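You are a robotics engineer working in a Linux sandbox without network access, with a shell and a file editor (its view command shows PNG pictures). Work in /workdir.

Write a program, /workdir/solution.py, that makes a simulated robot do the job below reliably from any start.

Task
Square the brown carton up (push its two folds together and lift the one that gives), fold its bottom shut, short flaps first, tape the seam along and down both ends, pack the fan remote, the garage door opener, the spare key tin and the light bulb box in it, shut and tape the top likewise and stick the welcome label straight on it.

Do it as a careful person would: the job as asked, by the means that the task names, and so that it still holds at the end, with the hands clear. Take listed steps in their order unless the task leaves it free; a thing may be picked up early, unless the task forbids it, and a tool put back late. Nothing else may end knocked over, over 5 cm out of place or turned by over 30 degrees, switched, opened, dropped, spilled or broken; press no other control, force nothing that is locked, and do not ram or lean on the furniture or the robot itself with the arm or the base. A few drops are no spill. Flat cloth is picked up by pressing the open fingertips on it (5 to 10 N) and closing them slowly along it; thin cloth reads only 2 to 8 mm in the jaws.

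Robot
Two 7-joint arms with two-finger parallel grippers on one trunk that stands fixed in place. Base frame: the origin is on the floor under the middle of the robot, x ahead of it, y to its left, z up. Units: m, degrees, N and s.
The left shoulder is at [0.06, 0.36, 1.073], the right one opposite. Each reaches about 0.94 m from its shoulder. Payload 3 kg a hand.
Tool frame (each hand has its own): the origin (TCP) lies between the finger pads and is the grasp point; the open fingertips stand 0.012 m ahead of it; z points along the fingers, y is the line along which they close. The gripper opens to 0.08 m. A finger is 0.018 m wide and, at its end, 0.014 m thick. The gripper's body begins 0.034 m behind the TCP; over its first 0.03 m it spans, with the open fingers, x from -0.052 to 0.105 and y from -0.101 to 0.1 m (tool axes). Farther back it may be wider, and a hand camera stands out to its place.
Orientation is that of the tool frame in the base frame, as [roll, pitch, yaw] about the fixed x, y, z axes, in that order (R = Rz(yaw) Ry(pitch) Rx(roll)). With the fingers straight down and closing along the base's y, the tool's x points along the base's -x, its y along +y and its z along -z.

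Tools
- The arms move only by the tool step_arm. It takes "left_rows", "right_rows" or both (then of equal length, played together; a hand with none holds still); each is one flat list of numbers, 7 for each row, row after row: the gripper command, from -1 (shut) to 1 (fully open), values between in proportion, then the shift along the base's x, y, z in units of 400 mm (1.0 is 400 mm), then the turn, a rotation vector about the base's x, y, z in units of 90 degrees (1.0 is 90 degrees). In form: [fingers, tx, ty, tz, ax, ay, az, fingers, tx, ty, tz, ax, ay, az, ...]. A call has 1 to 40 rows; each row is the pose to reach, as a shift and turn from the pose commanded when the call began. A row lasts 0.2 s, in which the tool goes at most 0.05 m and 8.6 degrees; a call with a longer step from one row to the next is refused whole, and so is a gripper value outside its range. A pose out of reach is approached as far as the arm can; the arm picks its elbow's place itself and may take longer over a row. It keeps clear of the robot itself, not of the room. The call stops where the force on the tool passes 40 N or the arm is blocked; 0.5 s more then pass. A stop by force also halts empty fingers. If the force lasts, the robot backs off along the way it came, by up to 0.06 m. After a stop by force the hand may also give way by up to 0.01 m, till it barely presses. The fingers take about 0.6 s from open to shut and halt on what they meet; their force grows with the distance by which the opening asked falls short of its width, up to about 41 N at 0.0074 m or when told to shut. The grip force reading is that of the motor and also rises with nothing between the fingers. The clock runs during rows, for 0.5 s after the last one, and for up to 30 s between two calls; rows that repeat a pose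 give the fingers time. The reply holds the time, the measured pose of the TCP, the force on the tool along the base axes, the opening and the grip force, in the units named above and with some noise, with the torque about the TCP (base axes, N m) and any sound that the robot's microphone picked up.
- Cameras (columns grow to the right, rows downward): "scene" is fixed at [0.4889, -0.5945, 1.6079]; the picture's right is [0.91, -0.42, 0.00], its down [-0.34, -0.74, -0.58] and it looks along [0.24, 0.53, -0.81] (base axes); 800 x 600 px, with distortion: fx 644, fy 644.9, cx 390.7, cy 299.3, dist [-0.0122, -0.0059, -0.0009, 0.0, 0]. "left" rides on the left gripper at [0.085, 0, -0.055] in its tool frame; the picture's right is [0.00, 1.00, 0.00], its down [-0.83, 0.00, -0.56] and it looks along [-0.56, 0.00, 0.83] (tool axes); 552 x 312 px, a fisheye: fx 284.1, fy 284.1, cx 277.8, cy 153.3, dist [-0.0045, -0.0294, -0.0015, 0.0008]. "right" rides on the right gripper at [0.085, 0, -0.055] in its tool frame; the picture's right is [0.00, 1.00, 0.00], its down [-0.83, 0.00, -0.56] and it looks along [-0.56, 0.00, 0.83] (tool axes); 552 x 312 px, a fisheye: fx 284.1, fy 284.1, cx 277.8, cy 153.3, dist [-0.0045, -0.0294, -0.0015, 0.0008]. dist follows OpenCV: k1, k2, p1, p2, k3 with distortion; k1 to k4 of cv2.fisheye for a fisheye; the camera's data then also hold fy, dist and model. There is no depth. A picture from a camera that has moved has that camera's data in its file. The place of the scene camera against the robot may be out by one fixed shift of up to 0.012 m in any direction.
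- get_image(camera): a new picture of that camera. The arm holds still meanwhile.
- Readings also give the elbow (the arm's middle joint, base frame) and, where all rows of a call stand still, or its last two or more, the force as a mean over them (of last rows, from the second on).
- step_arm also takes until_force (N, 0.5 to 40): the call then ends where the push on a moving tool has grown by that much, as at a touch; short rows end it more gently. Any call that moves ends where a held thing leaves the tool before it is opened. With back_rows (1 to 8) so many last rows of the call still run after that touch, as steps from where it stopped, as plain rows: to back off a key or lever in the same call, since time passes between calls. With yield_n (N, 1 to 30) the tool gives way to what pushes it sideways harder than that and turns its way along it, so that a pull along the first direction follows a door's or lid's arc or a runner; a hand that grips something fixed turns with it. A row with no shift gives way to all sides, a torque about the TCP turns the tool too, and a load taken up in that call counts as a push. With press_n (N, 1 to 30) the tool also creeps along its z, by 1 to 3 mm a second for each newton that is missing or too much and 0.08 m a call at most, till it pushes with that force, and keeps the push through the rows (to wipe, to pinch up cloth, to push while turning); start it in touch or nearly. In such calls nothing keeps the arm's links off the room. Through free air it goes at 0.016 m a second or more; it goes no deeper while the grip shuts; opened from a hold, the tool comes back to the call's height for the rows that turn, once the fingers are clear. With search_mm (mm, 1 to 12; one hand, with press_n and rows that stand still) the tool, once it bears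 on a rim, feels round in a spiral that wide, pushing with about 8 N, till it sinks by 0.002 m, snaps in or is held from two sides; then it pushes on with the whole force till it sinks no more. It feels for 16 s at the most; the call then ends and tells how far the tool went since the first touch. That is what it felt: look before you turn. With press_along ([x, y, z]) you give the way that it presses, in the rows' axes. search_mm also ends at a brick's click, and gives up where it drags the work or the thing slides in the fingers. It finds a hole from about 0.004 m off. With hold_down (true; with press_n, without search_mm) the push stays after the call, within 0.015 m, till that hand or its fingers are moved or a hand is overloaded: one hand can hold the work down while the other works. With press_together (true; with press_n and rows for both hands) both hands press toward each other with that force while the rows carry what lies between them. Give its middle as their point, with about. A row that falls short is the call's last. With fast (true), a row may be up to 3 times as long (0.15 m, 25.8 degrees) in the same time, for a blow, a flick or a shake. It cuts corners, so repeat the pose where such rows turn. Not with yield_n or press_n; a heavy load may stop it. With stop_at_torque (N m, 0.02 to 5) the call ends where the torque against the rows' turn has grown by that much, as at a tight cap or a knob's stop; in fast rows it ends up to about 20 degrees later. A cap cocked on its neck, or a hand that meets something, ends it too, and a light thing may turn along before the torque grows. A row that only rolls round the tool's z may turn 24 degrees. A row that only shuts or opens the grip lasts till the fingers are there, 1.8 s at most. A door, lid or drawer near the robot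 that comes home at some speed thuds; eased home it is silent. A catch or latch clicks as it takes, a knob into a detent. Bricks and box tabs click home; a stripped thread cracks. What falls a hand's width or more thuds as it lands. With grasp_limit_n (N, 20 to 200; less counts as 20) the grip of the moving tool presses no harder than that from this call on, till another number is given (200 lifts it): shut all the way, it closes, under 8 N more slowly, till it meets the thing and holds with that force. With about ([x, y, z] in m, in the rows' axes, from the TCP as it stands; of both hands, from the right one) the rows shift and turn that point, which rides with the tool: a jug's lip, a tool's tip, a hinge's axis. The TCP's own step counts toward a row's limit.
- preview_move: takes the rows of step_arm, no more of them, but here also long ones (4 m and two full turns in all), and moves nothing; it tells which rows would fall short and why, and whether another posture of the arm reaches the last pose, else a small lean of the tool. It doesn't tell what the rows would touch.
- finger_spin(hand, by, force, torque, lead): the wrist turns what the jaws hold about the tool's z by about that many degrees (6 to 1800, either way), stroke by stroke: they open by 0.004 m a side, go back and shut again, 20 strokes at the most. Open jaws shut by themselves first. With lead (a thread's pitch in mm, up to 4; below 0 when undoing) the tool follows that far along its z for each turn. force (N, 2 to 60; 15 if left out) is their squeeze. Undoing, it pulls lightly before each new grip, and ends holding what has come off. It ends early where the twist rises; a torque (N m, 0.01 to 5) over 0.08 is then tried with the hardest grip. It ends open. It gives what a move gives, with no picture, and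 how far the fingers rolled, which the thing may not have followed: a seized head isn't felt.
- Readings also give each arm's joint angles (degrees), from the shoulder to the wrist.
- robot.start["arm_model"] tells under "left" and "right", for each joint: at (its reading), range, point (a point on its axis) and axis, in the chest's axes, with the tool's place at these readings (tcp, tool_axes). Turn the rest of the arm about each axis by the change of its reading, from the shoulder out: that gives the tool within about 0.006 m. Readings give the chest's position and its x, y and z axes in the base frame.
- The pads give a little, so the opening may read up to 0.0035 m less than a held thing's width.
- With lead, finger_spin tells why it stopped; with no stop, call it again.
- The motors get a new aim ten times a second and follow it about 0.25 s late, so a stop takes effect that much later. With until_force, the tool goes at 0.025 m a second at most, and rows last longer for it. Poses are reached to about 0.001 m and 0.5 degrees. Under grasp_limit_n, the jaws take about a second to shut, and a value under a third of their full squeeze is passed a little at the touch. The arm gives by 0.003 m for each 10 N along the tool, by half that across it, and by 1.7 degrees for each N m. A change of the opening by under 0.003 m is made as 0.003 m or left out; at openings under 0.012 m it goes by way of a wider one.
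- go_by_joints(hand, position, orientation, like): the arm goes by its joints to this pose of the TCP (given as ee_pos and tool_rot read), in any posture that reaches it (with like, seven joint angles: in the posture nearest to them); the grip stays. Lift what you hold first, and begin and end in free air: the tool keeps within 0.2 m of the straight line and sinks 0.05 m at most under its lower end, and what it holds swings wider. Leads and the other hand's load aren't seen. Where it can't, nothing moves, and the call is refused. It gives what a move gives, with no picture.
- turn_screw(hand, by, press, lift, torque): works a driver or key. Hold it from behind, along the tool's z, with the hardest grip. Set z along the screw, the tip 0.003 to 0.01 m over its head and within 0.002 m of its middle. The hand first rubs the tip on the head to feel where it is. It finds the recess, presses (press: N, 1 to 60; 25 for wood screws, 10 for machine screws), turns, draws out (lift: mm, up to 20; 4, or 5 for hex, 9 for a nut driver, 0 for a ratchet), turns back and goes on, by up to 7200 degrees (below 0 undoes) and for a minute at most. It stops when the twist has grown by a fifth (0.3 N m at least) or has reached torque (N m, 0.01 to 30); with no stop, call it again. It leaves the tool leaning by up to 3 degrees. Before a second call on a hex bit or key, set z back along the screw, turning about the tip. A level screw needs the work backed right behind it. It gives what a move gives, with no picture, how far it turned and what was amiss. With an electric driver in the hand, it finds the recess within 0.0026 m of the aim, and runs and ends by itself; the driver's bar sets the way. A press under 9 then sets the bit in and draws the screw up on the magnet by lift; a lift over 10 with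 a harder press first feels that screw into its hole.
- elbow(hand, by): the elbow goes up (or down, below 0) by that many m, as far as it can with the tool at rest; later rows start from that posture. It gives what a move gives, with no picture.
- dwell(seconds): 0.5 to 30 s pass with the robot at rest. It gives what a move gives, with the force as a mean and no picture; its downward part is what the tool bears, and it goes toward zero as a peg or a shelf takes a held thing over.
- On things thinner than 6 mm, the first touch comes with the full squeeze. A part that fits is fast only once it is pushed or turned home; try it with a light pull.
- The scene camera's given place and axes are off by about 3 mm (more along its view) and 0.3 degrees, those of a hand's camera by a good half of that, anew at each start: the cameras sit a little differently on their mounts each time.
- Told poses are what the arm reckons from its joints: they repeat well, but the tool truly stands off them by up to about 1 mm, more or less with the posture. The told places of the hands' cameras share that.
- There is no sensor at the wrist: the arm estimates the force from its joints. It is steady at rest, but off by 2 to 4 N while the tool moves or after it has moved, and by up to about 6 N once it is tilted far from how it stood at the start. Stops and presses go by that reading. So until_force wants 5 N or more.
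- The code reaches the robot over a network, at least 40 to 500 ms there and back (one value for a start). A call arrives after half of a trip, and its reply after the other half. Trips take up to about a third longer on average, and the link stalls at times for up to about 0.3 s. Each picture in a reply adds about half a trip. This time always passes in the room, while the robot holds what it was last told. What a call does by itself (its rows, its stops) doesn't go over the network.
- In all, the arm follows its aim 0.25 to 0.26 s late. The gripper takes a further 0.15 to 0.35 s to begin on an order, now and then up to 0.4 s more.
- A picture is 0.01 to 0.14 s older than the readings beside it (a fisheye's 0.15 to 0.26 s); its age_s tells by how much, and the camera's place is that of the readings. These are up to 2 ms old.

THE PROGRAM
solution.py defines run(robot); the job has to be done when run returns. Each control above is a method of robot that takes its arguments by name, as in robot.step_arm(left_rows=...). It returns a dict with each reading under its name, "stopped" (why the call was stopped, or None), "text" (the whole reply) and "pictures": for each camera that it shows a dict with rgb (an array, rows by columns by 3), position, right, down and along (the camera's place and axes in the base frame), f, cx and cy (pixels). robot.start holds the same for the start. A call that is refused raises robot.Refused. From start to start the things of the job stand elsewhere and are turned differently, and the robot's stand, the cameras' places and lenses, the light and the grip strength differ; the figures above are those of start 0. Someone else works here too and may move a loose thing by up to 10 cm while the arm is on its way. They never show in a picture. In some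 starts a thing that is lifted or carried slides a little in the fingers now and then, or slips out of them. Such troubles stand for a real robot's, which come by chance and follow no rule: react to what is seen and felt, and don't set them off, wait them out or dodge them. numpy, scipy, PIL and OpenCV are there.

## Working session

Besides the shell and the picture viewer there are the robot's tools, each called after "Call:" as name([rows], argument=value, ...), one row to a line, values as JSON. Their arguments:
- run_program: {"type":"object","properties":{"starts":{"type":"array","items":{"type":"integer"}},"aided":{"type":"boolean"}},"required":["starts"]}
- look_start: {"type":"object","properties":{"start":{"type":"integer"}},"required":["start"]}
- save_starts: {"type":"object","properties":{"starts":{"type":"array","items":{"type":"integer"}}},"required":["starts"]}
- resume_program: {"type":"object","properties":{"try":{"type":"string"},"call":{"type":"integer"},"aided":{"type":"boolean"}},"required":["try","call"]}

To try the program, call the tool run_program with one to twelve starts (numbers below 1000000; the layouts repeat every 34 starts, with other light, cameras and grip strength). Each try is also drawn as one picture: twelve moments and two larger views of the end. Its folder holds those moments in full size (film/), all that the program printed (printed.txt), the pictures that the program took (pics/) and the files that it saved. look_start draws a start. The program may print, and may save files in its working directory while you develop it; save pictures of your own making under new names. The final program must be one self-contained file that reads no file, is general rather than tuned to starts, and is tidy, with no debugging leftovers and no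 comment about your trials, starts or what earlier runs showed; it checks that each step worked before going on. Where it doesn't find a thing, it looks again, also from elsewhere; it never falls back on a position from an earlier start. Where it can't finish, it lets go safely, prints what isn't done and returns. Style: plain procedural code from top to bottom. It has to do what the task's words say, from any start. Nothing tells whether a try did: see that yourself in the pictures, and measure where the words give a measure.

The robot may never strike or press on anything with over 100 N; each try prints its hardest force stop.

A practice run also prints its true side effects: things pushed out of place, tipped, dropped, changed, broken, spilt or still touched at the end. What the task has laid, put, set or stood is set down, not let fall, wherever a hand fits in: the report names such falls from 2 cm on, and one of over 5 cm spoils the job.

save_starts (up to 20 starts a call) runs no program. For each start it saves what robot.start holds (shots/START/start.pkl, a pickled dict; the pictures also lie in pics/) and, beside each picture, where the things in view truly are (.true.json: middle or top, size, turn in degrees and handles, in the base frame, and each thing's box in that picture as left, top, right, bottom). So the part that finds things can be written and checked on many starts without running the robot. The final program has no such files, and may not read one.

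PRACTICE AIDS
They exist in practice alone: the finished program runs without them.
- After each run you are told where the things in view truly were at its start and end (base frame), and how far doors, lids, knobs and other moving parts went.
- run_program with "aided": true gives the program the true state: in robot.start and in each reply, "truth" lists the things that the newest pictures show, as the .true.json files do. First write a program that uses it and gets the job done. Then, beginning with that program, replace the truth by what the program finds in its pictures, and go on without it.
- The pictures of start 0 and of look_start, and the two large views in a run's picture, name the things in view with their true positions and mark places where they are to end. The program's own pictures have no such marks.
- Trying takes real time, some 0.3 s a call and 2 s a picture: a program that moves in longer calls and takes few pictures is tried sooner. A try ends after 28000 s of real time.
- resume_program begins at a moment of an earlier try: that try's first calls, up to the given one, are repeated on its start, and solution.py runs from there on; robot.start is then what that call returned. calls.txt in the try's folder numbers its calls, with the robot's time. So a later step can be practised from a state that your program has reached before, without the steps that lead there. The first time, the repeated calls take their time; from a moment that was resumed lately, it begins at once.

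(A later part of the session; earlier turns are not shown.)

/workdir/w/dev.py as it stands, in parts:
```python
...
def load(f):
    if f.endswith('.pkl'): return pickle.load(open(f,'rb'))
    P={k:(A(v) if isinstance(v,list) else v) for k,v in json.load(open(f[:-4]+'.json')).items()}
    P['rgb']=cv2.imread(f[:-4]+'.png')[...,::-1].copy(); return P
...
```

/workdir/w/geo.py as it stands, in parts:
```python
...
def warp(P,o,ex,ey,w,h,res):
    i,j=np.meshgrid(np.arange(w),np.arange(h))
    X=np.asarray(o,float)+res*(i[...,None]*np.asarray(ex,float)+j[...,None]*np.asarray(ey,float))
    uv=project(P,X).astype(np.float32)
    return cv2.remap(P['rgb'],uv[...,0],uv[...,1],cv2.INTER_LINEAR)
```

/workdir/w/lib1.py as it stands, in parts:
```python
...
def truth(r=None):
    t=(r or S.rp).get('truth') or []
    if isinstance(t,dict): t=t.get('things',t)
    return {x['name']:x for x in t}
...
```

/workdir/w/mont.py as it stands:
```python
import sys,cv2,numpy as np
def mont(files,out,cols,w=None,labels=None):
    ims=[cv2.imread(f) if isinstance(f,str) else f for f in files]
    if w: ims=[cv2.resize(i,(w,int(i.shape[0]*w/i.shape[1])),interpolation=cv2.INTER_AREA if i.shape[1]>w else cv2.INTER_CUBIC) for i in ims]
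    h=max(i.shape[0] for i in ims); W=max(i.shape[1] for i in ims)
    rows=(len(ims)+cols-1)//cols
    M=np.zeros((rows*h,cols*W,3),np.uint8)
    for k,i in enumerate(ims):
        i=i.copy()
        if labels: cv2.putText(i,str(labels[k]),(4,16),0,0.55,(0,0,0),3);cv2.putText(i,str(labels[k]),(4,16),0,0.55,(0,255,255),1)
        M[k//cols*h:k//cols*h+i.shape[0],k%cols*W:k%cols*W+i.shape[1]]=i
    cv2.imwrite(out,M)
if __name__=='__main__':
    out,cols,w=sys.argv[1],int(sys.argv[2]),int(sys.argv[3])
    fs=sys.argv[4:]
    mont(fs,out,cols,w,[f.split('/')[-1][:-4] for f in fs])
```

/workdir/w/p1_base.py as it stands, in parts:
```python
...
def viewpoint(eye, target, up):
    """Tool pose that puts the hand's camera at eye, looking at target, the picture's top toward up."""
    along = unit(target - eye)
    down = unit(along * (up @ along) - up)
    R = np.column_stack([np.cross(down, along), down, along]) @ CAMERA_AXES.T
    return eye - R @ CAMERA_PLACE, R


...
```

Call:
run_program(starts=[1,3,5,6,12,17,24,26,30], aided=true)

```text
start 1: the program ran to its end; ended at 26 s after 21 calls; force stops 0; side effects: none; picture: runs/047_start1/film.png
truly, at the start (base frame, m): brown carton middle [0.615, -0.16, 0.742], turned -90.0 degrees; fan remote middle [0.487, 0.071, 0.75], turned 138.0 degrees; brown carton inside top [0.57, -0.16, 0.823], turned -90.0 degrees; garage door opener middle [0.532, 0.177, 0.75], turned -49.0 degrees; spare key tin middle [0.65, 0.02, 0.752], turned 2.0 degrees; light bulb box middle [0.65, 0.159, 0.759], turned 104.0 degrees; welcome label middle [0.755, 0.08, 0.815], turned -90.0 degrees; brown carton left bottom flap middle [0.528, -0.13, 0.748], turned to 0.0 degrees (shut 90.0, open 0.0); globe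 bulb middle [0.53, 0.438, 0.772], turned -90.0 degrees; brown carton front bottom flap middle [0.524, -0.16, 0.742], turned to 0.0 degrees (shut 90.0, open 0.0); brown carton left wall middle [0.615, -0.13, 0.748], turned to 2.0 degrees (shut 90.0, open 0.0); brown carton back bottom flap middle [0.524, -0.32, 0.751], turned to 0.0 degrees (shut 90.0, open 0.0); brown carton back wall middle [0.615, -0.32, 0.751], turned to 178.0 degrees (shut 90.0, open 0.0); brown carton right bottom flap middle [0.528, -0.35, 0.745], turned to -0.0 degrees (shut 90.0, open 0.0); brown carton right wall middle [0.615, -0.35, 0.745], turned to 2.0 degrees (shut 90.0, open 0.0); brown carton left top flap middle [0.702, -0.13, 0.748], turned to 0.0 degrees (shut 90.0, open 0.0)
truly, at the end (base frame, m): brown carton middle [0.615, -0.16, 0.742], turned -90.0 degrees; fan remote middle [0.487, 0.071, 0.75], turned 138.0 degrees; brown carton inside top [0.57, -0.16, 0.823], turned -90.0 degrees; garage door opener middle [0.532, 0.177, 0.75], turned -49.0 degrees; spare key tin middle [0.65, 0.02, 0.752], turned 2.0 degrees; light bulb box middle [0.65, 0.159, 0.759], turned 104.0 degrees; welcome label middle [0.755, 0.08, 0.815], turned -90.0 degrees; brown carton left bottom flap middle [0.528, -0.13, 0.748], turned to 0.0 degrees (shut 90.0, open 0.0); brown carton left wall middle [0.615, -0.13, 0.748], turned to 2.0 degrees (shut 90.0, open 0.0); label feeder middle [0.781, 0.08, 0.777], turned -90.0 degrees; red tape gun middle [0.639, -0.521, 0.769], turned 10.0 degrees; brown carton front bottom flap middle [0.524, -0.16, 0.742], turned to 0.0 degrees (shut 90.0, open 0.0); brown carton left top flap middle [0.702, -0.13, 0.748], turned to 0.0 degrees (shut 90.0, open 0.0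); brown carton front top flap middle [0.706, -0.16, 0.742], turned to 0.0 degrees (shut 90.0, open 0.0); brown carton right wall middle [0.615, -0.35, 0.745], turned to 2.0 degrees (shut 90.0, open 0.0); brown carton right bottom flap middle [0.528, -0.35, 0.745], turned to -0.0 degrees (shut 90.0, open 0.0)
truly, parts that move: brown carton left bottom flap turns from 90 (shut) to 0 (open) degrees: 0 at the start, 0 to 0 on the way, 0 at the end; brown carton front bottom flap turns from 90 (shut) to 0 (open) degrees: 0 at the start, 0 to 0 on the way, 0 at the end; brown carton left wall turns from 90 (shut) to 0 (open) degrees: 2 at the start, 2 to 2 on the way, 2 at the end; brown carton back bottom flap turns from 90 (shut) to 0 (open) degrees: 0 at the start, 0 to 0 on the way, 0 at the end; brown carton back wall turns from 90 (shut) to 0 (open) degrees: 178 at the start, 178 to 178 on the way, 178 at the end; brown carton right bottom flap turns from 90 (shut) to 0 (open) degrees: -0 at the start, -0 to -0 on the way, -0 at the end; brown carton right wall turns from 90 (shut) to 0 (open) degrees: 2 at the start, 2 to 2 on the way, 2 at the end; brown carton left top flap turns from 90 (shut) to 0 (open) degrees: 0 at the start, 0 to 0 on the way, 0 at the end
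   SHORT [128.1, -77.5, -83.9, 125.9, -87.4, 61.7, -208.7] [2.3, 15.9, -21.6, 121.6, 8.4, 43.8, -35.0]
   SHORT [128.1, -77.4, -83.9, 125.9, -87.2, 61.6, -208.7] [2.3, 15.9, -21.6, 121.6, 8.4, 43.8, -35.0]
   SHORT [128.1, -77.4, -83.9, 125.9, -87.2, 61.6, -208.7] [2.3, 15.9, -21.6, 121.6, 8.4, 43.8, -35.0]
   SHORT [128.1, -77.4, -83.9, 125.9, -87.2, 61.6, -208.7] [2.3, 15.9, -21.6, 121.6, 8.4, 43.8, -35.0]
   SHORT [128.1, -77.4, -83.9, 125.9, -87.2, 61.6, -208.7] [2.3, 15.9, -21.6, 121.6, 8.4, 43.8, -35.0]

start 3: the program ran to its end; ended at 31 s after 17 calls; force stops 0; side effects: none; picture: runs/047_start3/film.png
truly, at the start (base frame, m): brown carton middle [0.57, -0.259, 0.742], turned -71.0 degrees; fan remote middle [0.512, -0.037, 0.75], turned 19.0 degrees; brown carton inside top [0.528, -0.273, 0.823], turned -71.0 degrees; garage door opener middle [0.693, 0.09, 0.75], turned -115.0 degrees; spare key tin middle [0.808, -0.154, 0.752], turned 42.0 degrees; light bulb box middle [0.678, -0.033, 0.759], turned 59.0 degrees; welcome label middle [0.794, -0.009, 0.815], turned -82.0 degrees; brown carton back bottom flap middle [0.536, -0.44, 0.751], turned to 0.0 degrees (shut 90.0, open 0.0); brown carton front bottom flap middle [0.484, -0.289, 0.742], turned to 0.0 degrees (shut 90.0, open 0.0); brown carton right bottom flap middle [0.55, -0.467, 0.745], turned to -0.0 degrees (shut 90.0, open 0.0); brown carton left bottom flap middle [0.477, -0.259, 0.748], turned to 0.0 degrees (shut 90.0, open 0.0); brown carton back wall middle [0.622, -0.41, 0.751], turned to 178.0 degrees (shut 90.0, open 0.0); brown carton left wall middle [0.56, -0.23, 0.748], turned to 2.0 degrees (shut 90.0, open 0.0); brown carton back top flap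 middle [0.709, -0.38, 0.751], turned to 0.0 degrees (shut 90.0, open 0.0); brown carton front top flap middle [0.656, -0.229, 0.742], turned to 0.0 degrees (shut 90.0, open 0.0); brown carton left top flap middle [0.643, -0.201, 0.748], turned to 0.0 degrees (shut 90.0, open 0.0)
truly, at the end (base frame, m): brown carton middle [0.57, -0.259, 0.742], turned -71.0 degrees; fan remote middle [0.512, -0.037, 0.75], turned 19.0 degrees; brown carton inside top [0.528, -0.273, 0.823], turned -71.0 degrees; garage door opener middle [0.693, 0.09, 0.75], turned -115.0 degrees; spare key tin middle [0.808, -0.154, 0.752], turned 42.0 degrees; light bulb box middle [0.678, -0.033, 0.759], turned 59.0 degrees; welcome label middle [0.794, -0.009, 0.815], turned -82.0 degrees; label feeder middle [0.82, -0.005, 0.777], turned -82.0 degrees; brown carton left top flap middle [0.643, -0.201, 0.748], turned to 0.0 degrees (shut 90.0, open 0.0); brown carton front top flap middle [0.656, -0.229, 0.742], turned to 0.0 degrees (shut 90.0, open 0.0); brown carton left wall middle [0.56, -0.23, 0.748], turned to 2.0 degrees (shut 90.0, open 0.0); red tape gun middle [0.618, -0.607, 0.769], turned 7.0 degrees; brown carton back bottom flap middle [0.536, -0.44, 0.751], turned to 0.0 degrees (shut 90.0, open 0.0); brown carton right bottom flap middle [0.55, -0.467, 0.745], turned to -0.0 degrees (shut 90.0, open 0.0); brown carton back wall middle [0.622, -0.41, 0.751], turned to 178.0 degrees (shut 90.0, open 0.0); brown carton left bottom flap middle [0.477, -0.259, 0.748], turned to 0.0 degrees (shut 90.0, open 0.0)
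truly, parts that move: brown carton back bottom flap turns from 90 (shut) to 0 (open) degrees: 0 at the start, 0 to 0 on the way, 0 at the end; brown carton front bottom flap turns from 90 (shut) to 0 (open) degrees: 0 at the start, 0 to 0 on the way, 0 at the end; brown carton right bottom flap turns from 90 (shut) to 0 (open) degrees: -0 at the start, -0 to -0 on the way, -0 at the end; brown carton left bottom flap turns from 90 (shut) to 0 (open) degrees: 0 at the start, 0 to 0 on the way, 0 at the end; brown carton back wall turns from 90 (shut) to 0 (open) degrees: 178 at the start, 178 to 178 on the way, 178 at the end; brown carton left wall turns from 90 (shut) to 0 (open) degrees: 2 at the start, 2 to 2 on the way, 2 at the end; brown carton back top flap turns from 90 (shut) to 0 (open) degrees: 0 at the start, 0 to 0 on the way, 0 at the end; brown carton front top flap turns from 90 (shut) to 0 (open) degrees: 0 at the start, 0 to 0 on the way, 0 at the end
   SHORT [-15.8, 81.9, 91.8, 81.3, -88.5, 75.0, -208.6] [22.1, -56.9, -35.5, 165.2, -56.4, 23.9, -147.6]

start 5: the program ran to its end; ended at 29 s after 17 calls; force stops 0; side effects: none; picture: runs/047_start5/film.png
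truly, at the start (base frame, m): brown carton middle [0.615, -0.21, 0.742], turned -90.0 degrees; fan remote middle [0.503, -0.007, 0.75], turned 177.0 degrees; brown carton inside top [0.57, -0.21, 0.823], turned -90.0 degrees; garage door opener middle [0.618, 0.149, 0.75], turned -17.0 degrees; spare key tin middle [0.664, -0.041, 0.752], turned -93.0 degrees; light bulb box middle [0.465, 0.107, 0.759], turned 69.0 degrees; welcome label middle [0.755, 0.03, 0.815], turned -90.0 degrees; brown carton back bottom flap middle [0.524, -0.37, 0.751], turned to 0.0 degrees (shut 90.0, open 0.0); brown carton front bottom flap middle [0.524, -0.21, 0.742], turned to 0.0 degrees (shut 90.0, open 0.0); brown carton left bottom flap middle [0.528, -0.18, 0.748], turned to 0.0 degrees (shut 90.0, open 0.0); brown carton right bottom flap middle [0.528, -0.4, 0.745], turned to -0.0 degrees (shut 90.0, open 0.0); brown carton back wall middle [0.615, -0.37, 0.751], turned to 178.0 degrees (shut 90.0, open 0.0); brown carton left wall middle [0.615, -0.18, 0.748], turned to 2.0 degrees (shut 90.0, open 0.0); brown carton right wall middle [0.615, -0.4, 0.745], turned to 2.0 degrees (shut 90.0, open 0.0); label feeder middle [0.781, 0.03, 0.777], turned -90.0 degrees; globe bulb middle [0.53, 0.388, 0.772], turned -90.0 degrees
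truly, at the end (base frame, m): brown carton middle [0.615, -0.21, 0.742], turned -90.0 degrees; fan remote middle [0.503, -0.007, 0.75], turned 177.0 degrees; brown carton inside top [0.57, -0.21, 0.823], turned -90.0 degrees; garage door opener middle [0.618, 0.149, 0.75], turned -17.0 degrees; spare key tin middle [0.664, -0.041, 0.752], turned -93.0 degrees; light bulb box middle [0.465, 0.107, 0.759], turned 69.0 degrees; welcome label middle [0.755, 0.03, 0.815], turned -90.0 degrees; label feeder middle [0.781, 0.03, 0.777], turned -90.0 degrees; brown carton left top flap middle [0.703, -0.18, 0.748], turned to 0.0 degrees (shut 90.0, open 0.0); brown carton left wall middle [0.615, -0.18, 0.748], turned to 2.0 degrees (shut 90.0, open 0.0); brown carton front top flap middle [0.706, -0.21, 0.742], turned to 0.0 degrees (shut 90.0, open 0.0); brown carton left bottom flap middle [0.528, -0.18, 0.748], turned to 0.0 degrees (shut 90.0, open 0.0); brown carton front bottom flap middle [0.524, -0.21, 0.742], turned to 0.0 degrees (shut 90.0, open 0.0); red tape gun middle [0.639, -0.571, 0.769], turned 10.0 degrees; brown carton right wall middle [0.615, -0.4, 0.745], turned to 2.0 degrees (shut 90.0, open 0.0); brown carton back wall middle [0.615, -0.37, 0.751], turned to 178.0 degrees (shut 90.0, open 0.0)
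truly, parts that move: brown carton back bottom flap turns from 90 (shut) to 0 (open) degrees: 0 at the start, 0 to 0 on the way, 0 at the end; brown carton front bottom flap turns from 90 (shut) to 0 (open) degrees: 0 at the start, 0 to 0 on the way, 0 at the end; brown carton left bottom flap turns from 90 (shut) to 0 (open) degrees: 0 at the start, 0 to 0 on the way, 0 at the end; brown carton right bottom flap turns from 90 (shut) to 0 (open) degrees: -0 at the start, -0 to -0 on the way, -0 at the end; brown carton back wall turns from 90 (shut) to 0 (open) degrees: 178 at the start, 178 to 178 on the way, 178 at the end; brown carton left wall turns from 90 (shut) to 0 (open) degrees: 2 at the start, 2 to 2 on the way, 2 at the end; brown carton right wall turns from 90 (shut) to 0 (open) degrees: 2 at the start, 2 to 2 on the way, 2 at the end; brown carton left top flap turns from 90 (shut) to 0 (open) degrees: 0 at the start, 0 to 0 on the way, 0 at the end

start 6: the program ran to its end; ended at 21 s after 16 calls; force stops 0; side effects: none; picture: runs/047_start6/film.png
truly, at the start (base frame, m): brown carton middle [0.59, -0.216, 0.742], turned -84.0 degrees; fan remote middle [0.555, -0.053, 0.75], turned -10.0 degrees; brown carton inside top [0.546, -0.22, 0.823], turned -84.0 degrees; garage door opener middle [0.497, 0.113, 0.75], turned -137.0 degrees; spare key tin middle [0.69, -0.038, 0.752], turned -167.0 degrees; light bulb box middle [0.624, 0.054, 0.759], turned 173.0 degrees; welcome label middle [0.726, 0.107, 0.815], turned -94.0 degrees; brown carton front bottom flap middle [0.5, -0.225, 0.742], turned to 0.0 degrees (shut 90.0, open 0.0); brown carton left bottom flap middle [0.5, -0.195, 0.748], turned to 0.0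 degrees (shut 90.0, open 0.0); brown carton back bottom flap middle [0.516, -0.384, 0.751], turned to 0.0 degrees (shut 90.0, open 0.0); globe bulb middle [0.53, 0.388, 0.772], turned -90.0 degrees; brown carton right bottom flap middle [0.523, -0.414, 0.745], turned to -0.0 degrees (shut 90.0, open 0.0); brown carton left wall middle [0.587, -0.186, 0.748], turned to 2.0 degrees (shut 90.0, open 0.0); label feeder middle [0.752, 0.105, 0.777], turned -94.0 degrees; brown carton back wall middle [0.607, -0.375, 0.751], turned to 178.0 degrees (shut 90.0, open 0.0); brown carton right wall middle [0.61, -0.405, 0.745], turned to 2.0 degrees (shut 90.0, open 0.0)
truly, at the end (base frame, m): brown carton middle [0.59, -0.216, 0.742], turned -84.0 degrees; fan remote middle [0.555, -0.053, 0.75], turned -10.0 degrees; garage door opener middle [0.497, 0.113, 0.75], turned -137.0 degrees; spare key tin middle [0.69, -0.038, 0.752], turned -167.0 degrees; light bulb box middle [0.624, 0.054, 0.759], turned 173.0 degrees; welcome label middle [0.726, 0.107, 0.815], turned -94.0 degrees; label feeder middle [0.752, 0.105, 0.777], turned -94.0 degrees; brown carton left top flap middle [0.674, -0.176, 0.748], turned to 0.0 degrees (shut 90.0, open 0.0); red tape gun middle [0.658, -0.551, 0.769], turned 18.0 degrees; brown carton left wall middle [0.587, -0.186, 0.748], turned to 2.0 degrees (shut 90.0, open 0.0); brown carton right wall middle [0.61, -0.405, 0.745], turned to 2.0 degrees (shut 90.0, open 0.0); brown carton back wall middle [0.607, -0.375, 0.751], turned to 178.0 degrees (shut 90.0, open 0.0); brown carton front top flap middle [0.681, -0.206, 0.742], turned to 0.0 degrees (shut 90.0, open 0.0); brown carton right bottom flap middle [0.523, -0.414, 0.745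], turned to -0.0 degrees (shut 90.0, open 0.0); brown carton back bottom flap middle [0.516, -0.384, 0.751], turned to 0.0 degrees (shut 90.0, open 0.0); brown carton back top flap middle [0.698, -0.365, 0.751], turned to 0.0 degrees (shut 90.0, open 0.0)
truly, parts that move: brown carton front bottom flap turns from 90 (shut) to 0 (open) degrees: 0 at the start, 0 to 0 on the way, 0 at the end; brown carton left bottom flap turns from 90 (shut) to 0 (open) degrees: 0 at the start, 0 to 0 on the way, 0 at the end; brown carton back bottom flap turns from 90 (shut) to 0 (open) degrees: 0 at the start, 0 to 0 on the way, 0 at the end; brown carton right bottom flap turns from 90 (shut) to 0 (open) degrees: -0 at the start, -0 to -0 on the way, -0 at the end; brown carton left wall turns from 90 (shut) to 0 (open) degrees: 2 at the start, 2 to 2 on the way, 2 at the end; brown carton back wall turns from 90 (shut) to 0 (open) degrees: 178 at the start, 178 to 178 on the way, 178 at the end; brown carton right wall turns from 90 (shut) to 0 (open) degrees: 2 at the start, 2 to 2 on the way, 2 at the end; brown carton back top flap turns from 90 (shut) to 0 (open) degrees: 0 at the start, 0 to 0 on the way, 0 at the end
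   SHORT [-36.2, -68.5, 66.0, 148.5, 85.7, 46.6, 118.8] [12.9, -49.3, -18.5, 165.6, -59.9, 25.8, -104.1]

start 12: the program ran to its end; ended at 28 s after 17 calls; force stops 0; side effects: none; picture: runs/047_start12/film.png
truly, at the start (base frame, m): brown carton middle [0.526, -0.239, 0.742], turned -78.0 degrees; fan remote middle [0.507, -0.011, 0.75], turned -136.0 degrees; brown carton inside top [0.482, -0.249, 0.823], turned -78.0 degrees; garage door opener middle [0.487, 0.128, 0.75], turned -103.0 degrees; spare key tin middle [0.648, -0.039, 0.752], turned -28.0 degrees; light bulb box middle [0.613, 0.088, 0.759], turned -74.0 degrees; welcome label middle [0.8, 0.039, 0.815], turned -67.0 degrees; brown carton left bottom flap middle [0.434, -0.228, 0.748], turned to 0.0 degrees (shut 90.0, open 0.0); brown carton front bottom flap middle [0.436, -0.258, 0.742], turned to 0.0 degrees (shut 90.0, open 0.0); brown carton left wall middle [0.519, -0.21, 0.748], turned to 2.0 degrees (shut 90.0, open 0.0); brown carton back bottom flap middle [0.469, -0.415, 0.751], turned to 0.0 degrees (shut 90.0, open 0.0); brown carton back wall middle [0.559, -0.396, 0.751], turned to 178.0 degrees (shut 90.0, open 0.0); brown carton right bottom flap middle [0.479, -0.443, 0.745], turned to -0.0 degrees (shut 90.0, open 0.0); brown carton left top flap middle [0.605, -0.192, 0.748], turned to 0.0 degrees (shut 90.0, open 0.0); brown carton front top flap middle [0.615, -0.221, 0.742], turned to 0.0 degrees (shut 90.0, open 0.0); brown carton right wall middle [0.565, -0.426, 0.745], turned to 2.0 degrees (shut 90.0, open 0.0)
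truly, at the end (base frame, m): brown carton middle [0.526, -0.239, 0.742], turned -78.0 degrees; fan remote middle [0.507, -0.011, 0.75], turned -136.0 degrees; brown carton inside top [0.482, -0.249, 0.823], turned -78.0 degrees; garage door opener middle [0.487, 0.128, 0.75], turned -103.0 degrees; spare key tin middle [0.648, -0.039, 0.752], turned -28.0 degrees; light bulb box middle [0.613, 0.088, 0.759], turned -74.0 degrees; welcome label middle [0.8, 0.039, 0.815], turned -67.0 degrees; label feeder middle [0.824, 0.049, 0.777], turned -67.0 degrees; brown carton left top flap middle [0.605, -0.192, 0.748], turned to 0.0 degrees (shut 90.0, open 0.0); brown carton front top flap middle [0.615, -0.221, 0.742], turned to 0.0 degrees (shut 90.0, open 0.0); brown carton left wall middle [0.519, -0.21, 0.748], turned to 2.0 degrees (shut 90.0, open 0.0); red tape gun middle [0.707, -0.563, 0.769], turned 16.0 degrees; brown carton right wall middle [0.565, -0.426, 0.745], turned to 2.0 degrees (shut 90.0, open 0.0); brown carton back wall middle [0.559, -0.396, 0.751], turned to 178.0 degrees (shut 90.0, open 0.0); brown carton right top flap middle [0.65, -0.407, 0.745], turned to -0.0 degrees (shut 90.0, open 0.0); brown carton back top flap middle [0.648, -0.377, 0.751], turned to 0.0 degrees (shut 90.0, open 0.0)
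truly, parts that move: brown carton left bottom flap turns from 90 (shut) to 0 (open) degrees: 0 at the start, 0 to 0 on the way, 0 at the end; brown carton front bottom flap turns from 90 (shut) to 0 (open) degrees: 0 at the start, 0 to 0 on the way, 0 at the end; brown carton left wall turns from 90 (shut) to 0 (open) degrees: 2 at the start, 2 to 2 on the way, 2 at the end; brown carton back bottom flap turns from 90 (shut) to 0 (open) degrees: 0 at the start, 0 to 0 on the way, 0 at the end; brown carton back wall turns from 90 (shut) to 0 (open) degrees: 178 at the start, 178 to 178 on the way, 178 at the end; brown carton right bottom flap turns from 90 (shut) to 0 (open) degrees: -0 at the start, -0 to -0 on the way, -0 at the end; brown carton left top flap turns from 90 (shut) to 0 (open) degrees: 0 at the start, 0 to 0 on the way, 0 at the end; brown carton front top flap turns from 90 (shut) to 0 (open) degrees: 0 at the start, 0 to 0 on the way, 0 at the end
   SHORT [-42.1, -81.9, 63.7, 146.5, 89.3, 61.9, 118.8] [-12.8, -48.8, 10.6, 166.2, 55.8, 27.1, 100.2]

start 17: the program ran to its end; ended at 26 s after 16 calls; force stops 0; side effects: none; picture: runs/047_start17/film.png
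truly, at the start (base frame, m): brown carton middle [0.745, -0.287, 0.742], turned -78.0 degrees; fan remote middle [0.607, -0.073, 0.75], turned 156.0 degrees; brown carton inside top [0.701, -0.297, 0.823], turned -78.0 degrees; garage door opener middle [0.633, 0.022, 0.75], turned -81.0 degrees; spare key tin middle [0.723, -0.08, 0.752], turned -10.0 degrees; light bulb box middle [0.738, 0.046, 0.759], turned -87.0 degrees; welcome label middle [0.885, -0.076, 0.815], turned -79.0 degrees; brown carton left bottom flap middle [0.653, -0.276, 0.748], turned to 0.0 degrees (shut 90.0, open 0.0); brown carton front bottom flap middle [0.655, -0.307, 0.742], turned to 0.0 degrees (shut 90.0, open 0.0); globe bulb middle [0.63, 0.338, 0.772], turned -90.0 degrees; finial nut middle [0.63, 0.382, 0.774], turned -90.0 degrees; brown carton back bottom flap middle [0.689, -0.463, 0.751], turned to 0.0 degrees (shut 90.0, open 0.0); brown carton left wall middle [0.738, -0.258, 0.748], turned to 2.0 degrees (shut 90.0, open 0.0); center post middle [0.63, 0.425, 0.791], turned -90.0 degrees; brown carton right bottom flap middle [0.699, -0.492, 0.745], turned to -0.0 degrees (shut 90.0, open 0.0)
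truly, at the end (base frame, m): brown carton middle [0.745, -0.287, 0.742], turned -78.0 degrees; fan remote middle [0.607, -0.073, 0.75], turned 156.0 degrees; brown carton inside top [0.701, -0.297, 0.823], turned -78.0 degrees; garage door opener middle [0.633, 0.022, 0.75], turned -81.0 degrees; spare key tin middle [0.723, -0.08, 0.752], turned -10.0 degrees; light bulb box middle [0.738, 0.046, 0.759], turned -87.0 degrees; welcome label middle [0.885, -0.076, 0.815], turned -79.0 degrees; label feeder middle [0.91, -0.071, 0.777], turned -79.0 degrees; brown carton left top flap middle [0.824, -0.24, 0.748], turned to 0.0 degrees (shut 90.0, open 0.0); brown carton left wall middle [0.738, -0.258, 0.748], turned to 2.0 degrees (shut 90.0, open 0.0); brown carton front top flap middle [0.834, -0.268, 0.742], turned to 0.0 degrees (shut 90.0, open 0.0); brown carton left bottom flap middle [0.653, -0.276, 0.748], turned to 0.0 degrees (shut 90.0, open 0.0); brown carton front bottom flap middle [0.655, -0.307, 0.742], turned to 0.0 degrees (shut 90.0, open 0.0); brown carton back bottom flap middle [0.689, -0.463, 0.751], turned to 0.0 degrees (shut 90.0, open 0.0); brown carton right bottom flap middle [0.699, -0.492, 0.745], turned to -0.0 degrees (shut 90.0, open 0.0); brown carton back top flap middle [0.868, -0.425, 0.751], turned to 0.0 degrees (shut 90.0, open 0.0)
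truly, parts that move: brown carton left bottom flap turns from 90 (shut) to 0 (open) degrees: 0 at the start, 0 to 0 on the way, 0 at the end; brown carton front bottom flap turns from 90 (shut) to 0 (open) degrees: 0 at the start, 0 to 0 on the way, 0 at the end; brown carton back bottom flap turns from 90 (shut) to 0 (open) degrees: 0 at the start, 0 to 0 on the way, 0 at the end; brown carton left wall turns from 90 (shut) to 0 (open) degrees: 2 at the start, 2 to 2 on the way, 2 at the end; brown carton right bottom flap turns from 90 (shut) to 0 (open) degrees: -0 at the start, -0 to -0 on the way, -0 at the end; brown carton left top flap turns from 90 (shut) to 0 (open) degrees: 0 at the start, 0 to 0 on the way, 0 at the end; brown carton front top flap turns from 90 (shut) to 0 (open) degrees: 0 at the start, 0 to 0 on the way, 0 at the end; brown carton back wall turns from 90 (shut) to 0 (open) degrees: 178 at the start, 178 to 178 on the way, 178 at the end
   SHORT [-43.5, -73.0, 65.9, 143.0, 86.9, 53.9, 118.9] [-15.5, -49.4, 11.7, 165.1, 56.3, 29.4, 99.5]

start 24: the program ran to its end; ended at 21 s after 17 calls; force stops 0; side effects: none; picture: runs/047_start24/film.png
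truly, at the start (base frame, m): brown carton middle [0.585, -0.237, 0.742], turned -2.0 degrees; fan remote middle [0.53, 0.005, 0.75], turned -5.0 degrees; brown carton inside top [0.583, -0.281, 0.823], turned -2.0 degrees; garage door opener middle [0.524, 0.133, 0.75], turned -179.0 degrees; spare key tin middle [0.649, -0.057, 0.752], turned 13.0 degrees; light bulb box middle [0.623, 0.114, 0.759], turned 109.0 degrees; welcome label middle [0.769, 0.037, 0.815], turned -119.0 degrees; brown carton left wall middle [0.555, -0.235, 0.748], turned to 2.0 degrees (shut 90.0, open 0.0); brown carton left bottom flap middle [0.551, -0.323, 0.748], turned to 0.0 degrees (shut 90.0, open 0.0); brown carton front bottom flap middle [0.581, -0.328, 0.742], turned to 0.0 degrees (shut 90.0, open 0.0); brown carton left top flap middle [0.559, -0.148, 0.748], turned to 0.0 degrees (shut 90.0, open 0.0); brown carton front top flap middle [0.589, -0.145, 0.742], turned to 0.0 degrees (shut 90.0, open 0.0); label feeder middle [0.791, 0.024, 0.777], turned -119.0 degrees; globe bulb middle [0.53, 0.388, 0.772], turned -90.0 degrees; brown carton back wall middle [0.745, -0.243, 0.751], turned to 178.0 degrees (shut 90.0, open 0.0); brown carton back bottom flap middle [0.741, -0.335, 0.751], turned to 0.0 degrees (shut 90.0, open 0.0)
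truly, at the end (base frame, m): brown carton middle [0.585, -0.237, 0.742], turned -2.0 degrees; fan remote middle [0.53, 0.005, 0.75], turned -5.0 degrees; brown carton inside top [0.583, -0.281, 0.823], turned -2.0 degrees; garage door opener middle [0.524, 0.133, 0.75], turned -179.0 degrees; spare key tin middle [0.649, -0.057, 0.752], turned 13.0 degrees; light bulb box middle [0.623, 0.114, 0.759], turned 109.0 degrees; welcome label middle [0.769, 0.037, 0.815], turned -119.0 degrees; brown carton left top flap middle [0.559, -0.148, 0.748], turned to 0.0 degrees (shut 90.0, open 0.0); brown carton front top flap middle [0.589, -0.145, 0.742], turned to 0.0 degrees (shut 90.0, open 0.0); label feeder middle [0.791, 0.024, 0.777], turned -119.0 degrees; brown carton back top flap middle [0.749, -0.152, 0.751], turned to 0.0 degrees (shut 90.0, open 0.0); brown carton left wall middle [0.555, -0.235, 0.748], turned to 2.0 degrees (shut 90.0, open 0.0); red tape gun middle [0.7, -0.583, 0.769], turned 14.0 degrees; brown carton back wall middle [0.745, -0.243, 0.751], turned to 178.0 degrees (shut 90.0, open 0.0); brown carton left bottom flap middle [0.551, -0.323, 0.748], turned to 0.0 degrees (shut 90.0, open 0.0); brown carton front bottom flap middle [0.581, -0.328, 0.742], turned to 0.0 degrees (shut 90.0, open 0.0)
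truly, parts that move: brown carton left wall turns from 90 (shut) to 0 (open) degrees: 2 at the start, 2 to 2 on the way, 2 at the end; brown carton left bottom flap turns from 90 (shut) to 0 (open) degrees: 0 at the start, 0 to 0 on the way, 0 at the end; brown carton front bottom flap turns from 90 (shut) to 0 (open) degrees: 0 at the start, 0 to 0 on the way, 0 at the end; brown carton left top flap turns from 90 (shut) to 0 (open) degrees: 0 at the start, 0 to 0 on the way, 0 at the end; brown carton front top flap turns from 90 (shut) to 0 (open) degrees: 0 at the start, 0 to 0 on the way, 0 at the end; brown carton back wall turns from 90 (shut) to 0 (open) degrees: 178 at the start, 178 to 178 on the way, 178 at the end; brown carton back bottom flap turns from 90 (shut) to 0 (open) degrees: 0 at the start, 0 to 0 on the way, 0 at the end; brown carton back top flap turns from 90 (shut) to 0 (open) degrees: 0 at the start, 0 to 0 on the way, 0 at the end
   SHORT [138.7, -75.5, -86.6, 117.6, -85.3, 64.0, -208.9] [23.7, -58.0, -37.2, 165.0, -59.1, 24.7, -146.5]
   SHORT [138.7, -75.2, -86.7, 117.5, -85.1, 63.8, -208.7] [23.7, -58.0, -37.2, 165.0, -59.0, 24.8, -146.6]
   SHORT [139.4, -81.4, -84.0, 117.6, -89.4, 69.3, -209.0] [23.7, -58.0, -37.2, 165.0, -59.1, 24.8, -146.5]
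   SHORT [139.2, -81.3, -84.0, 117.6, -89.4, 69.2, -208.9] [23.7, -58.0, -37.2, 165.0, -59.0, 24.8, -146.5]
   SHORT [139.2, -81.4, -84.0, 117.6, -89.4, 69.2, -208.9] [23.7, -58.0, -37.2, 165.0, -59.0, 24.8, -146.5]

start 26: the program ran to its end; ended at 31 s after 21 calls; force stops 0; side effects: none; picture: runs/047_start26/film.png
truly, at the start (base frame, m): brown carton middle [0.529, -0.137, 0.742], turned -83.0 degrees; fan remote middle [0.501, 0.095, 0.75], turned -2.0 degrees; brown carton inside top [0.484, -0.143, 0.823], turned -83.0 degrees; garage door opener middle [0.636, 0.072, 0.75], turned -153.0 degrees; spare key tin middle [0.595, 0.217, 0.752], turned 25.0 degrees; light bulb box middle [0.71, 0.238, 0.759], turned 169.0 degrees; welcome label middle [0.813, 0.116, 0.815], turned -110.0 degrees; brown carton back wall middle [0.548, -0.296, 0.751], turned to 178.0 degrees (shut 90.0, open 0.0); brown carton back top flap middle [0.639, -0.285, 0.751], turned to 0.0 degrees (shut 90.0, open 0.0); brown carton right wall middle [0.552, -0.326, 0.745], turned to 2.0 degrees (shut 90.0, open 0.0); brown carton right top flap middle [0.638, -0.315, 0.745], turned to -0.0 degrees (shut 90.0, open 0.0); brown carton back bottom flap middle [0.457, -0.307, 0.751], turned to 0.0 degrees (shut 90.0, open 0.0); brown carton right bottom flap middle [0.465, -0.336, 0.745], turned to -0.0 degrees (shut 90.0, open 0.0); globe bulb middle [0.53, 0.488, 0.772], turned -90.0 degrees; brown carton front top flap middle [0.619, -0.126, 0.742], turned to 0.0 degrees (shut 90.0, open 0.0); red tape gun middle [0.619, -0.513, 0.769], turned 7.0 degrees
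truly, at the end (base frame, m): brown carton middle [0.529, -0.137, 0.742], turned -83.0 degrees; fan remote middle [0.501, 0.095, 0.75], turned -2.0 degrees; brown carton inside top [0.484, -0.143, 0.823], turned -83.0 degrees; garage door opener middle [0.636, 0.072, 0.75], turned -153.0 degrees; spare key tin middle [0.595, 0.217, 0.752], turned 25.0 degrees; light bulb box middle [0.71, 0.238, 0.759], turned 169.0 degrees; welcome label middle [0.813, 0.116, 0.815], turned -110.0 degrees; red tape gun middle [0.619, -0.513, 0.769], turned 7.0 degrees; brown carton left top flap middle [0.612, -0.097, 0.748], turned to 0.0 degrees (shut 90.0, open 0.0); brown carton left wall middle [0.525, -0.107, 0.748], turned to 2.0 degrees (shut 90.0, open 0.0); label feeder middle [0.838, 0.107, 0.777], turned -110.0 degrees; brown carton left bottom flap middle [0.438, -0.118, 0.748], turned to 0.0 degrees (shut 90.0, open 0.0); brown carton front top flap middle [0.619, -0.126, 0.742], turned to 0.0 degrees (shut 90.0, open 0.0); globe bulb middle [0.53, 0.488, 0.772], turned -90.0 degrees; brown carton right wall middle [0.552, -0.326, 0.745], turned to 2.0 degrees (shut 90.0, open 0.0); brown carton right top flap middle [0.638, -0.315, 0.745], turned to -0.0 degrees (shut 90.0, open 0.0)
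truly, parts that move: brown carton back wall turns from 90 (shut) to 0 (open) degrees: 178 at the start, 178 to 178 on the way, 178 at the end; brown carton back top flap turns from 90 (shut) to 0 (open) degrees: 0 at the start, 0 to 0 on the way, 0 at the end; brown carton right wall turns from 90 (shut) to 0 (open) degrees: 2 at the start, 2 to 2 on the way, 2 at the end; brown carton right top flap turns from 90 (shut) to 0 (open) degrees: -0 at the start, -0 to -0 on the way, -0 at the end; brown carton back bottom flap turns from 90 (shut) to 0 (open) degrees: 0 at the start, 0 to 0 on the way, 0 at the end; brown carton right bottom flap turns from 90 (shut) to 0 (open) degrees: -0 at the start, -0 to -0 on the way, -0 at the end; brown carton front top flap turns from 90 (shut) to 0 (open) degrees: 0 at the start, 0 to 0 on the way, 0 at the end; brown carton left wall turns from 90 (shut) to 0 (open) degrees: 2 at the start, 2 to 2 on the way, 2 at the end
   SHORT [108.7, -81.0, -79.9, 138.0, -84.6, 67.6, -208.7] [-3.7, 12.0, -15.0, 126.4, 4.5, 42.2, -28.6]
   SHORT [110.4, -89.0, -78.5, 137.7, -88.8, 74.7, -208.9] [-3.7, 12.0, -15.0, 126.4, 4.5, 42.2, -28.6]
   SHORT [113.0, -98.6, -76.0, 137.6, -93.8, 84.0, -208.8] [-3.7, 12.0, -15.0, 126.4, 4.5, 42.2, -28.6]
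   SHORT [113.0, -98.6, -76.0, 137.6, -93.8, 84.0, -208.8] [-3.7, 12.0, -15.0, 126.4, 4.5, 42.2, -28.6]
   SHORT [113.0, -98.6, -76.0, 137.6, -93.8, 84.0, -208.8] [-3.7, 12.0, -15.0, 126.4, 4.5, 42.2, -28.6]

start 30: the program ran to its end; ended at 25 s after 19 calls; force stops 0; side effects: none; picture: runs/047_start30/film.png
truly, at the start (base frame, m): brown carton middle [0.557, -0.129, 0.742], turned -68.0 degrees; fan remote middle [0.654, 0.229, 0.75], turned 163.0 degrees; brown carton inside top [0.515, -0.145, 0.823], turned -68.0 degrees; garage door opener middle [0.499, 0.043, 0.75], turned -162.0 degrees; spare key tin middle [0.624, 0.118, 0.752], turned -24.0 degrees; light bulb box middle [0.539, 0.139, 0.759], turned -91.0 degrees; welcome label middle [0.781, 0.088, 0.815], turned -91.0 degrees; brown carton back wall middle [0.615, -0.277, 0.751], turned to 178.0 degrees (shut 90.0, open 0.0); brown carton back top flap middle [0.7, -0.244, 0.751], turned to 0.0 degrees (shut 90.0, open 0.0); brown carton back bottom flap middle [0.53, -0.311, 0.751], turned to 0.0 degrees (shut 90.0, open 0.0); red tape gun middle [0.636, -0.454, 0.769], turned 17.0 degrees; brown carton front top flap middle [0.642, -0.095, 0.742], turned to 0.0 degrees (shut 90.0, open 0.0); brown carton left wall middle [0.546, -0.101, 0.748], turned to 2.0 degrees (shut 90.0, open 0.0); brown carton front bottom flap middle [0.472, -0.162, 0.742], turned to 0.0 degrees (shut 90.0, open 0.0); brown carton left top flap middle [0.627, -0.069, 0.748], turned to 0.0 degrees (shut 90.0, open 0.0); brown carton left bottom flap middle [0.464, -0.133, 0.748], turned to 0.0 degrees (shut 90.0, open 0.0)
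truly, at the end (base frame, m): brown carton middle [0.557, -0.129, 0.742], turned -68.0 degrees; fan remote middle [0.654, 0.229, 0.75], turned 163.0 degrees; brown carton inside top [0.515, -0.145, 0.823], turned -68.0 degrees; garage door opener middle [0.499, 0.043, 0.75], turned -162.0 degrees; spare key tin middle [0.624, 0.118, 0.752], turned -24.0 degrees; light bulb box middle [0.539, 0.139, 0.759], turned -91.0 degrees; welcome label middle [0.781, 0.088, 0.815], turned -91.0 degrees; label feeder middle [0.807, 0.088, 0.777], turned -91.0 degrees; brown carton left top flap middle [0.627, -0.069, 0.748], turned to 0.0 degrees (shut 90.0, open 0.0); brown carton front top flap middle [0.642, -0.095, 0.742], turned to 0.0 degrees (shut 90.0, open 0.0); brown carton left wall middle [0.546, -0.101, 0.748], turned to 2.0 degrees (shut 90.0, open 0.0); red tape gun middle [0.636, -0.454, 0.769], turned 17.0 degrees; brown carton left bottom flap middle [0.464, -0.133, 0.748], turned to 0.0 degrees (shut 90.0, open 0.0); brown carton back top flap middle [0.7, -0.244, 0.751], turned to 0.0 degrees (shut 90.0, open 0.0); brown carton front bottom flap middle [0.472, -0.162, 0.742], turned to 0.0 degrees (shut 90.0, open 0.0); brown carton back bottom flap middle [0.53, -0.311, 0.751], turned to 0.0 degrees (shut 90.0, open 0.0)
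truly, parts that move: brown carton back wall turns from 90 (shut) to 0 (open) degrees: 178 at the start, 178 to 178 on the way, 178 at the end; brown carton back top flap turns from 90 (shut) to 0 (open) degrees: 0 at the start, 0 to 0 on the way, 0 at the end; brown carton back bottom flap turns from 90 (shut) to 0 (open) degrees: 0 at the start, 0 to 0 on the way, 0 at the end; brown carton front top flap turns from 90 (shut) to 0 (open) degrees: 0 at the start, 0 to 0 on the way, 0 at the end; brown carton left wall turns from 90 (shut) to 0 (open) degrees: 2 at the start, 2 to 2 on the way, 2 at the end; brown carton front bottom flap turns from 90 (shut) to 0 (open) degrees: 0 at the start, 0 to 0 on the way, 0 at the end; brown carton left top flap turns from 90 (shut) to 0 (open) degrees: 0 at the start, 0 to 0 on the way, 0 at the end; brown carton left bottom flap turns from 90 (shut) to 0 (open) degrees: 0 at the start, 0 to 0 on the way, 0 at the end
   SHORT [33.8, -28.6, 5.7, 147.2, -50.2, 33.1, -103.8] [-65.9, -80.1, 48.7, 161.7, 88.6, 64.6, 118.7]
```

```bash
cd /workdir/w; ls ../runs/047_start1/pics | head -30; python - <<'E'
exec(open('/workdir/w/dev.py').read())
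import glob
ims=[];lab=[]
for s in(1,3,5,6,12,17,24,26,30):
    f=sorted(glob.glob(f'../runs/047_start{s}/pics/*_right.png'))
    f=[x for x in f if not x.endswith('000_right.png')]
    P=load(f[0]); im=warp(P,[1.1,0.4,.74],[0,-1,0],[-1,0,0],560,300,.0025)[...,::-1].copy()
    for x in np.arange(.4,1.11,.1): cv2.line(im,(0,int((1.1-x)/.0025)),(560,int((1.1-x)/.0025)),(0,0,255) if abs(x-.8)<.01 else (255,0,0),1)
    for y in np.arange(-.9,.41,.1): cv2.line(im,(int((.4-y)/.0025),0),(int((.4-y)/.0025),12),(0,0,255) if abs(y+.7)<.01 else (255,0,0),2)
    ims.append(im); lab.append(s)
    for x in f:
        for t in json.load(open(x[:-4]+'.true.json'))['things']:
            if 'leaflet' in t['name']: print(s,t['centre'],t['size'],t['yaw'],t['tilt'],t['foot_top_z'])
mont(ims,'t.png',3,None,lab)
E
```

```text
000_left.json
000_left.png
000_right.json
000_right.png
000_scene.json
000_scene.png
004_left.json
004_left.png
005_right.json
005_right.png
006_scene.json
006_scene.png
010_right.json
010_right.png
012_left.json
012_left.png
015_left.json
015_left.png
017_left.json
017_left.png
019_left.json
019_left.png
021_left.json
021_left.png
025_right.json
025_right.pngTraceback (most recent call last):
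  File "<stdin>", line 12, in <module>
FileNotFoundError: [Errno 2] No such file or directory: '../runs/047_start1/pics/005_right.true.json'
```

View /workdir/w/t.png

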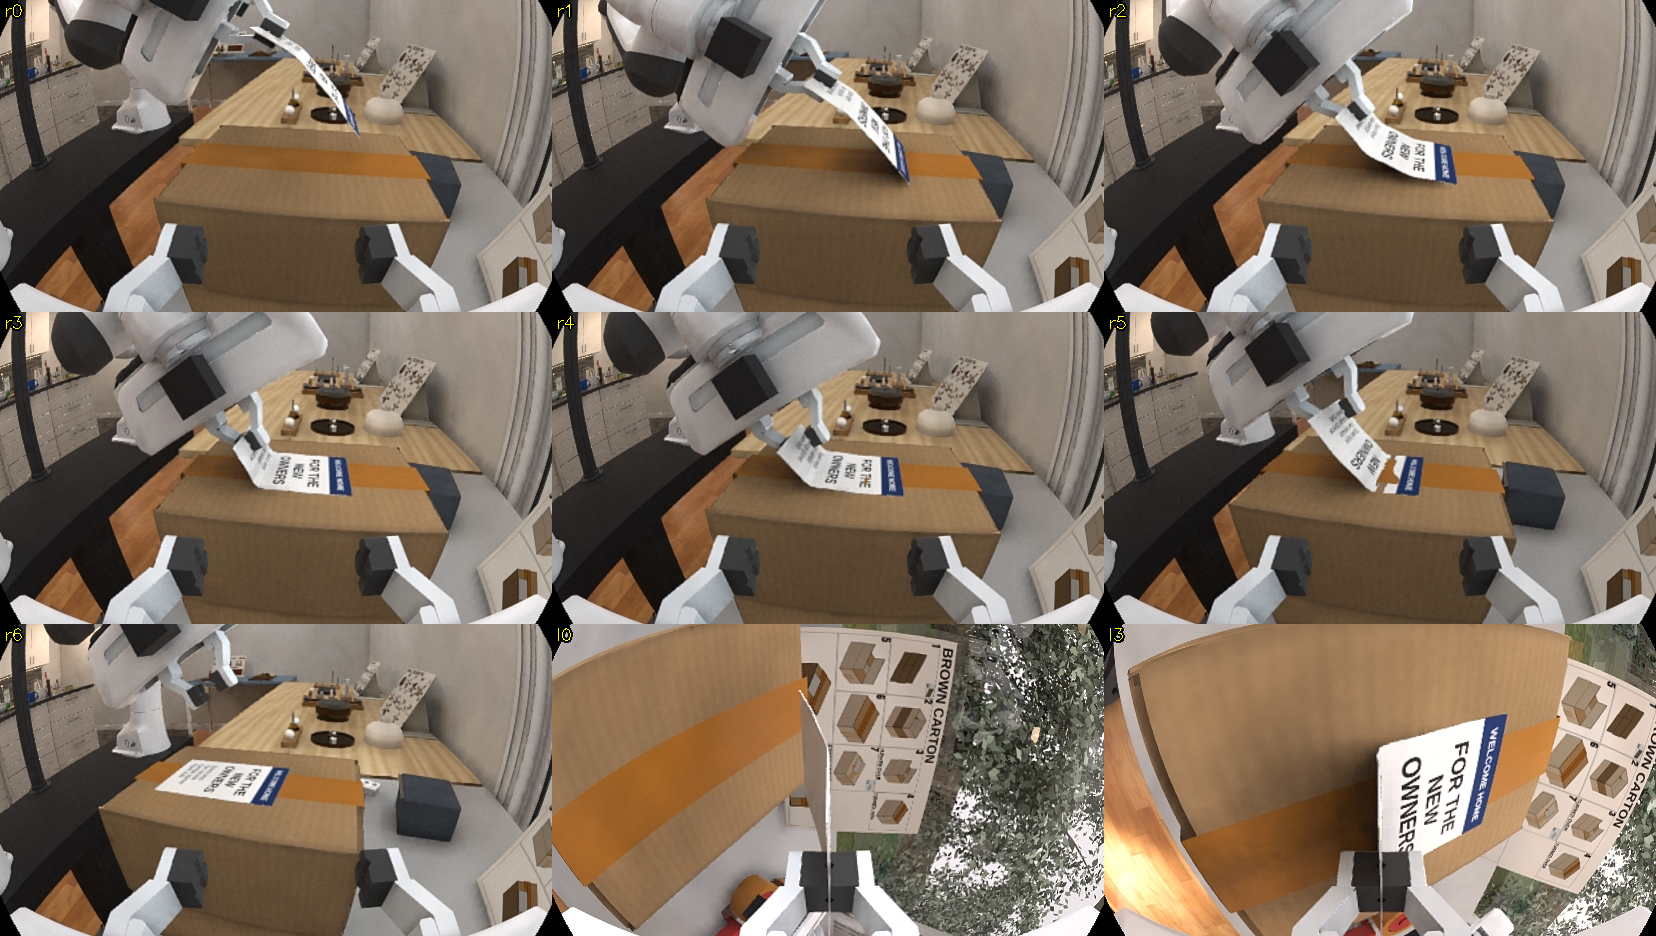

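```bash
cd /workdir/w
python - <<'E'
exec(open('/workdir/w/dev.py').read())
import glob
ims=[];lab=[]
for s in(1,3,5,6,12,17,24,26,30):
    f=sorted(glob.glob(f'../runs/047_start{s}/pics/*_right.png'))
    f=[x for x in f if not x.endswith('000_right.png')]
    P=load(f[0]); im=warp(P,[1.1,0.4,.74],[0,-1,0],[-1,0,0],560,300,.0025)[...,::-1].copy()
    for x in np.arange(.4,1.11,.1): cv2.line(im,(0,int((1.1-x)/.0025)),(560,int((1.1-x)/.0025)),(0,0,255) if abs(x-.8)<.01 else (255,0,0),1)
    for y in np.arange(-.9,.41,.1): cv2.line(im,(int((.4-y)/.0025),0),(int((.4-y)/.0025),12),(0,0,255) if abs(y+.7)<.01 else (255,0,0),2)
    ims.append(im); lab.append(s)
mont(ims,'t.png',3,None,lab)
E
```

```text
(no output)
```

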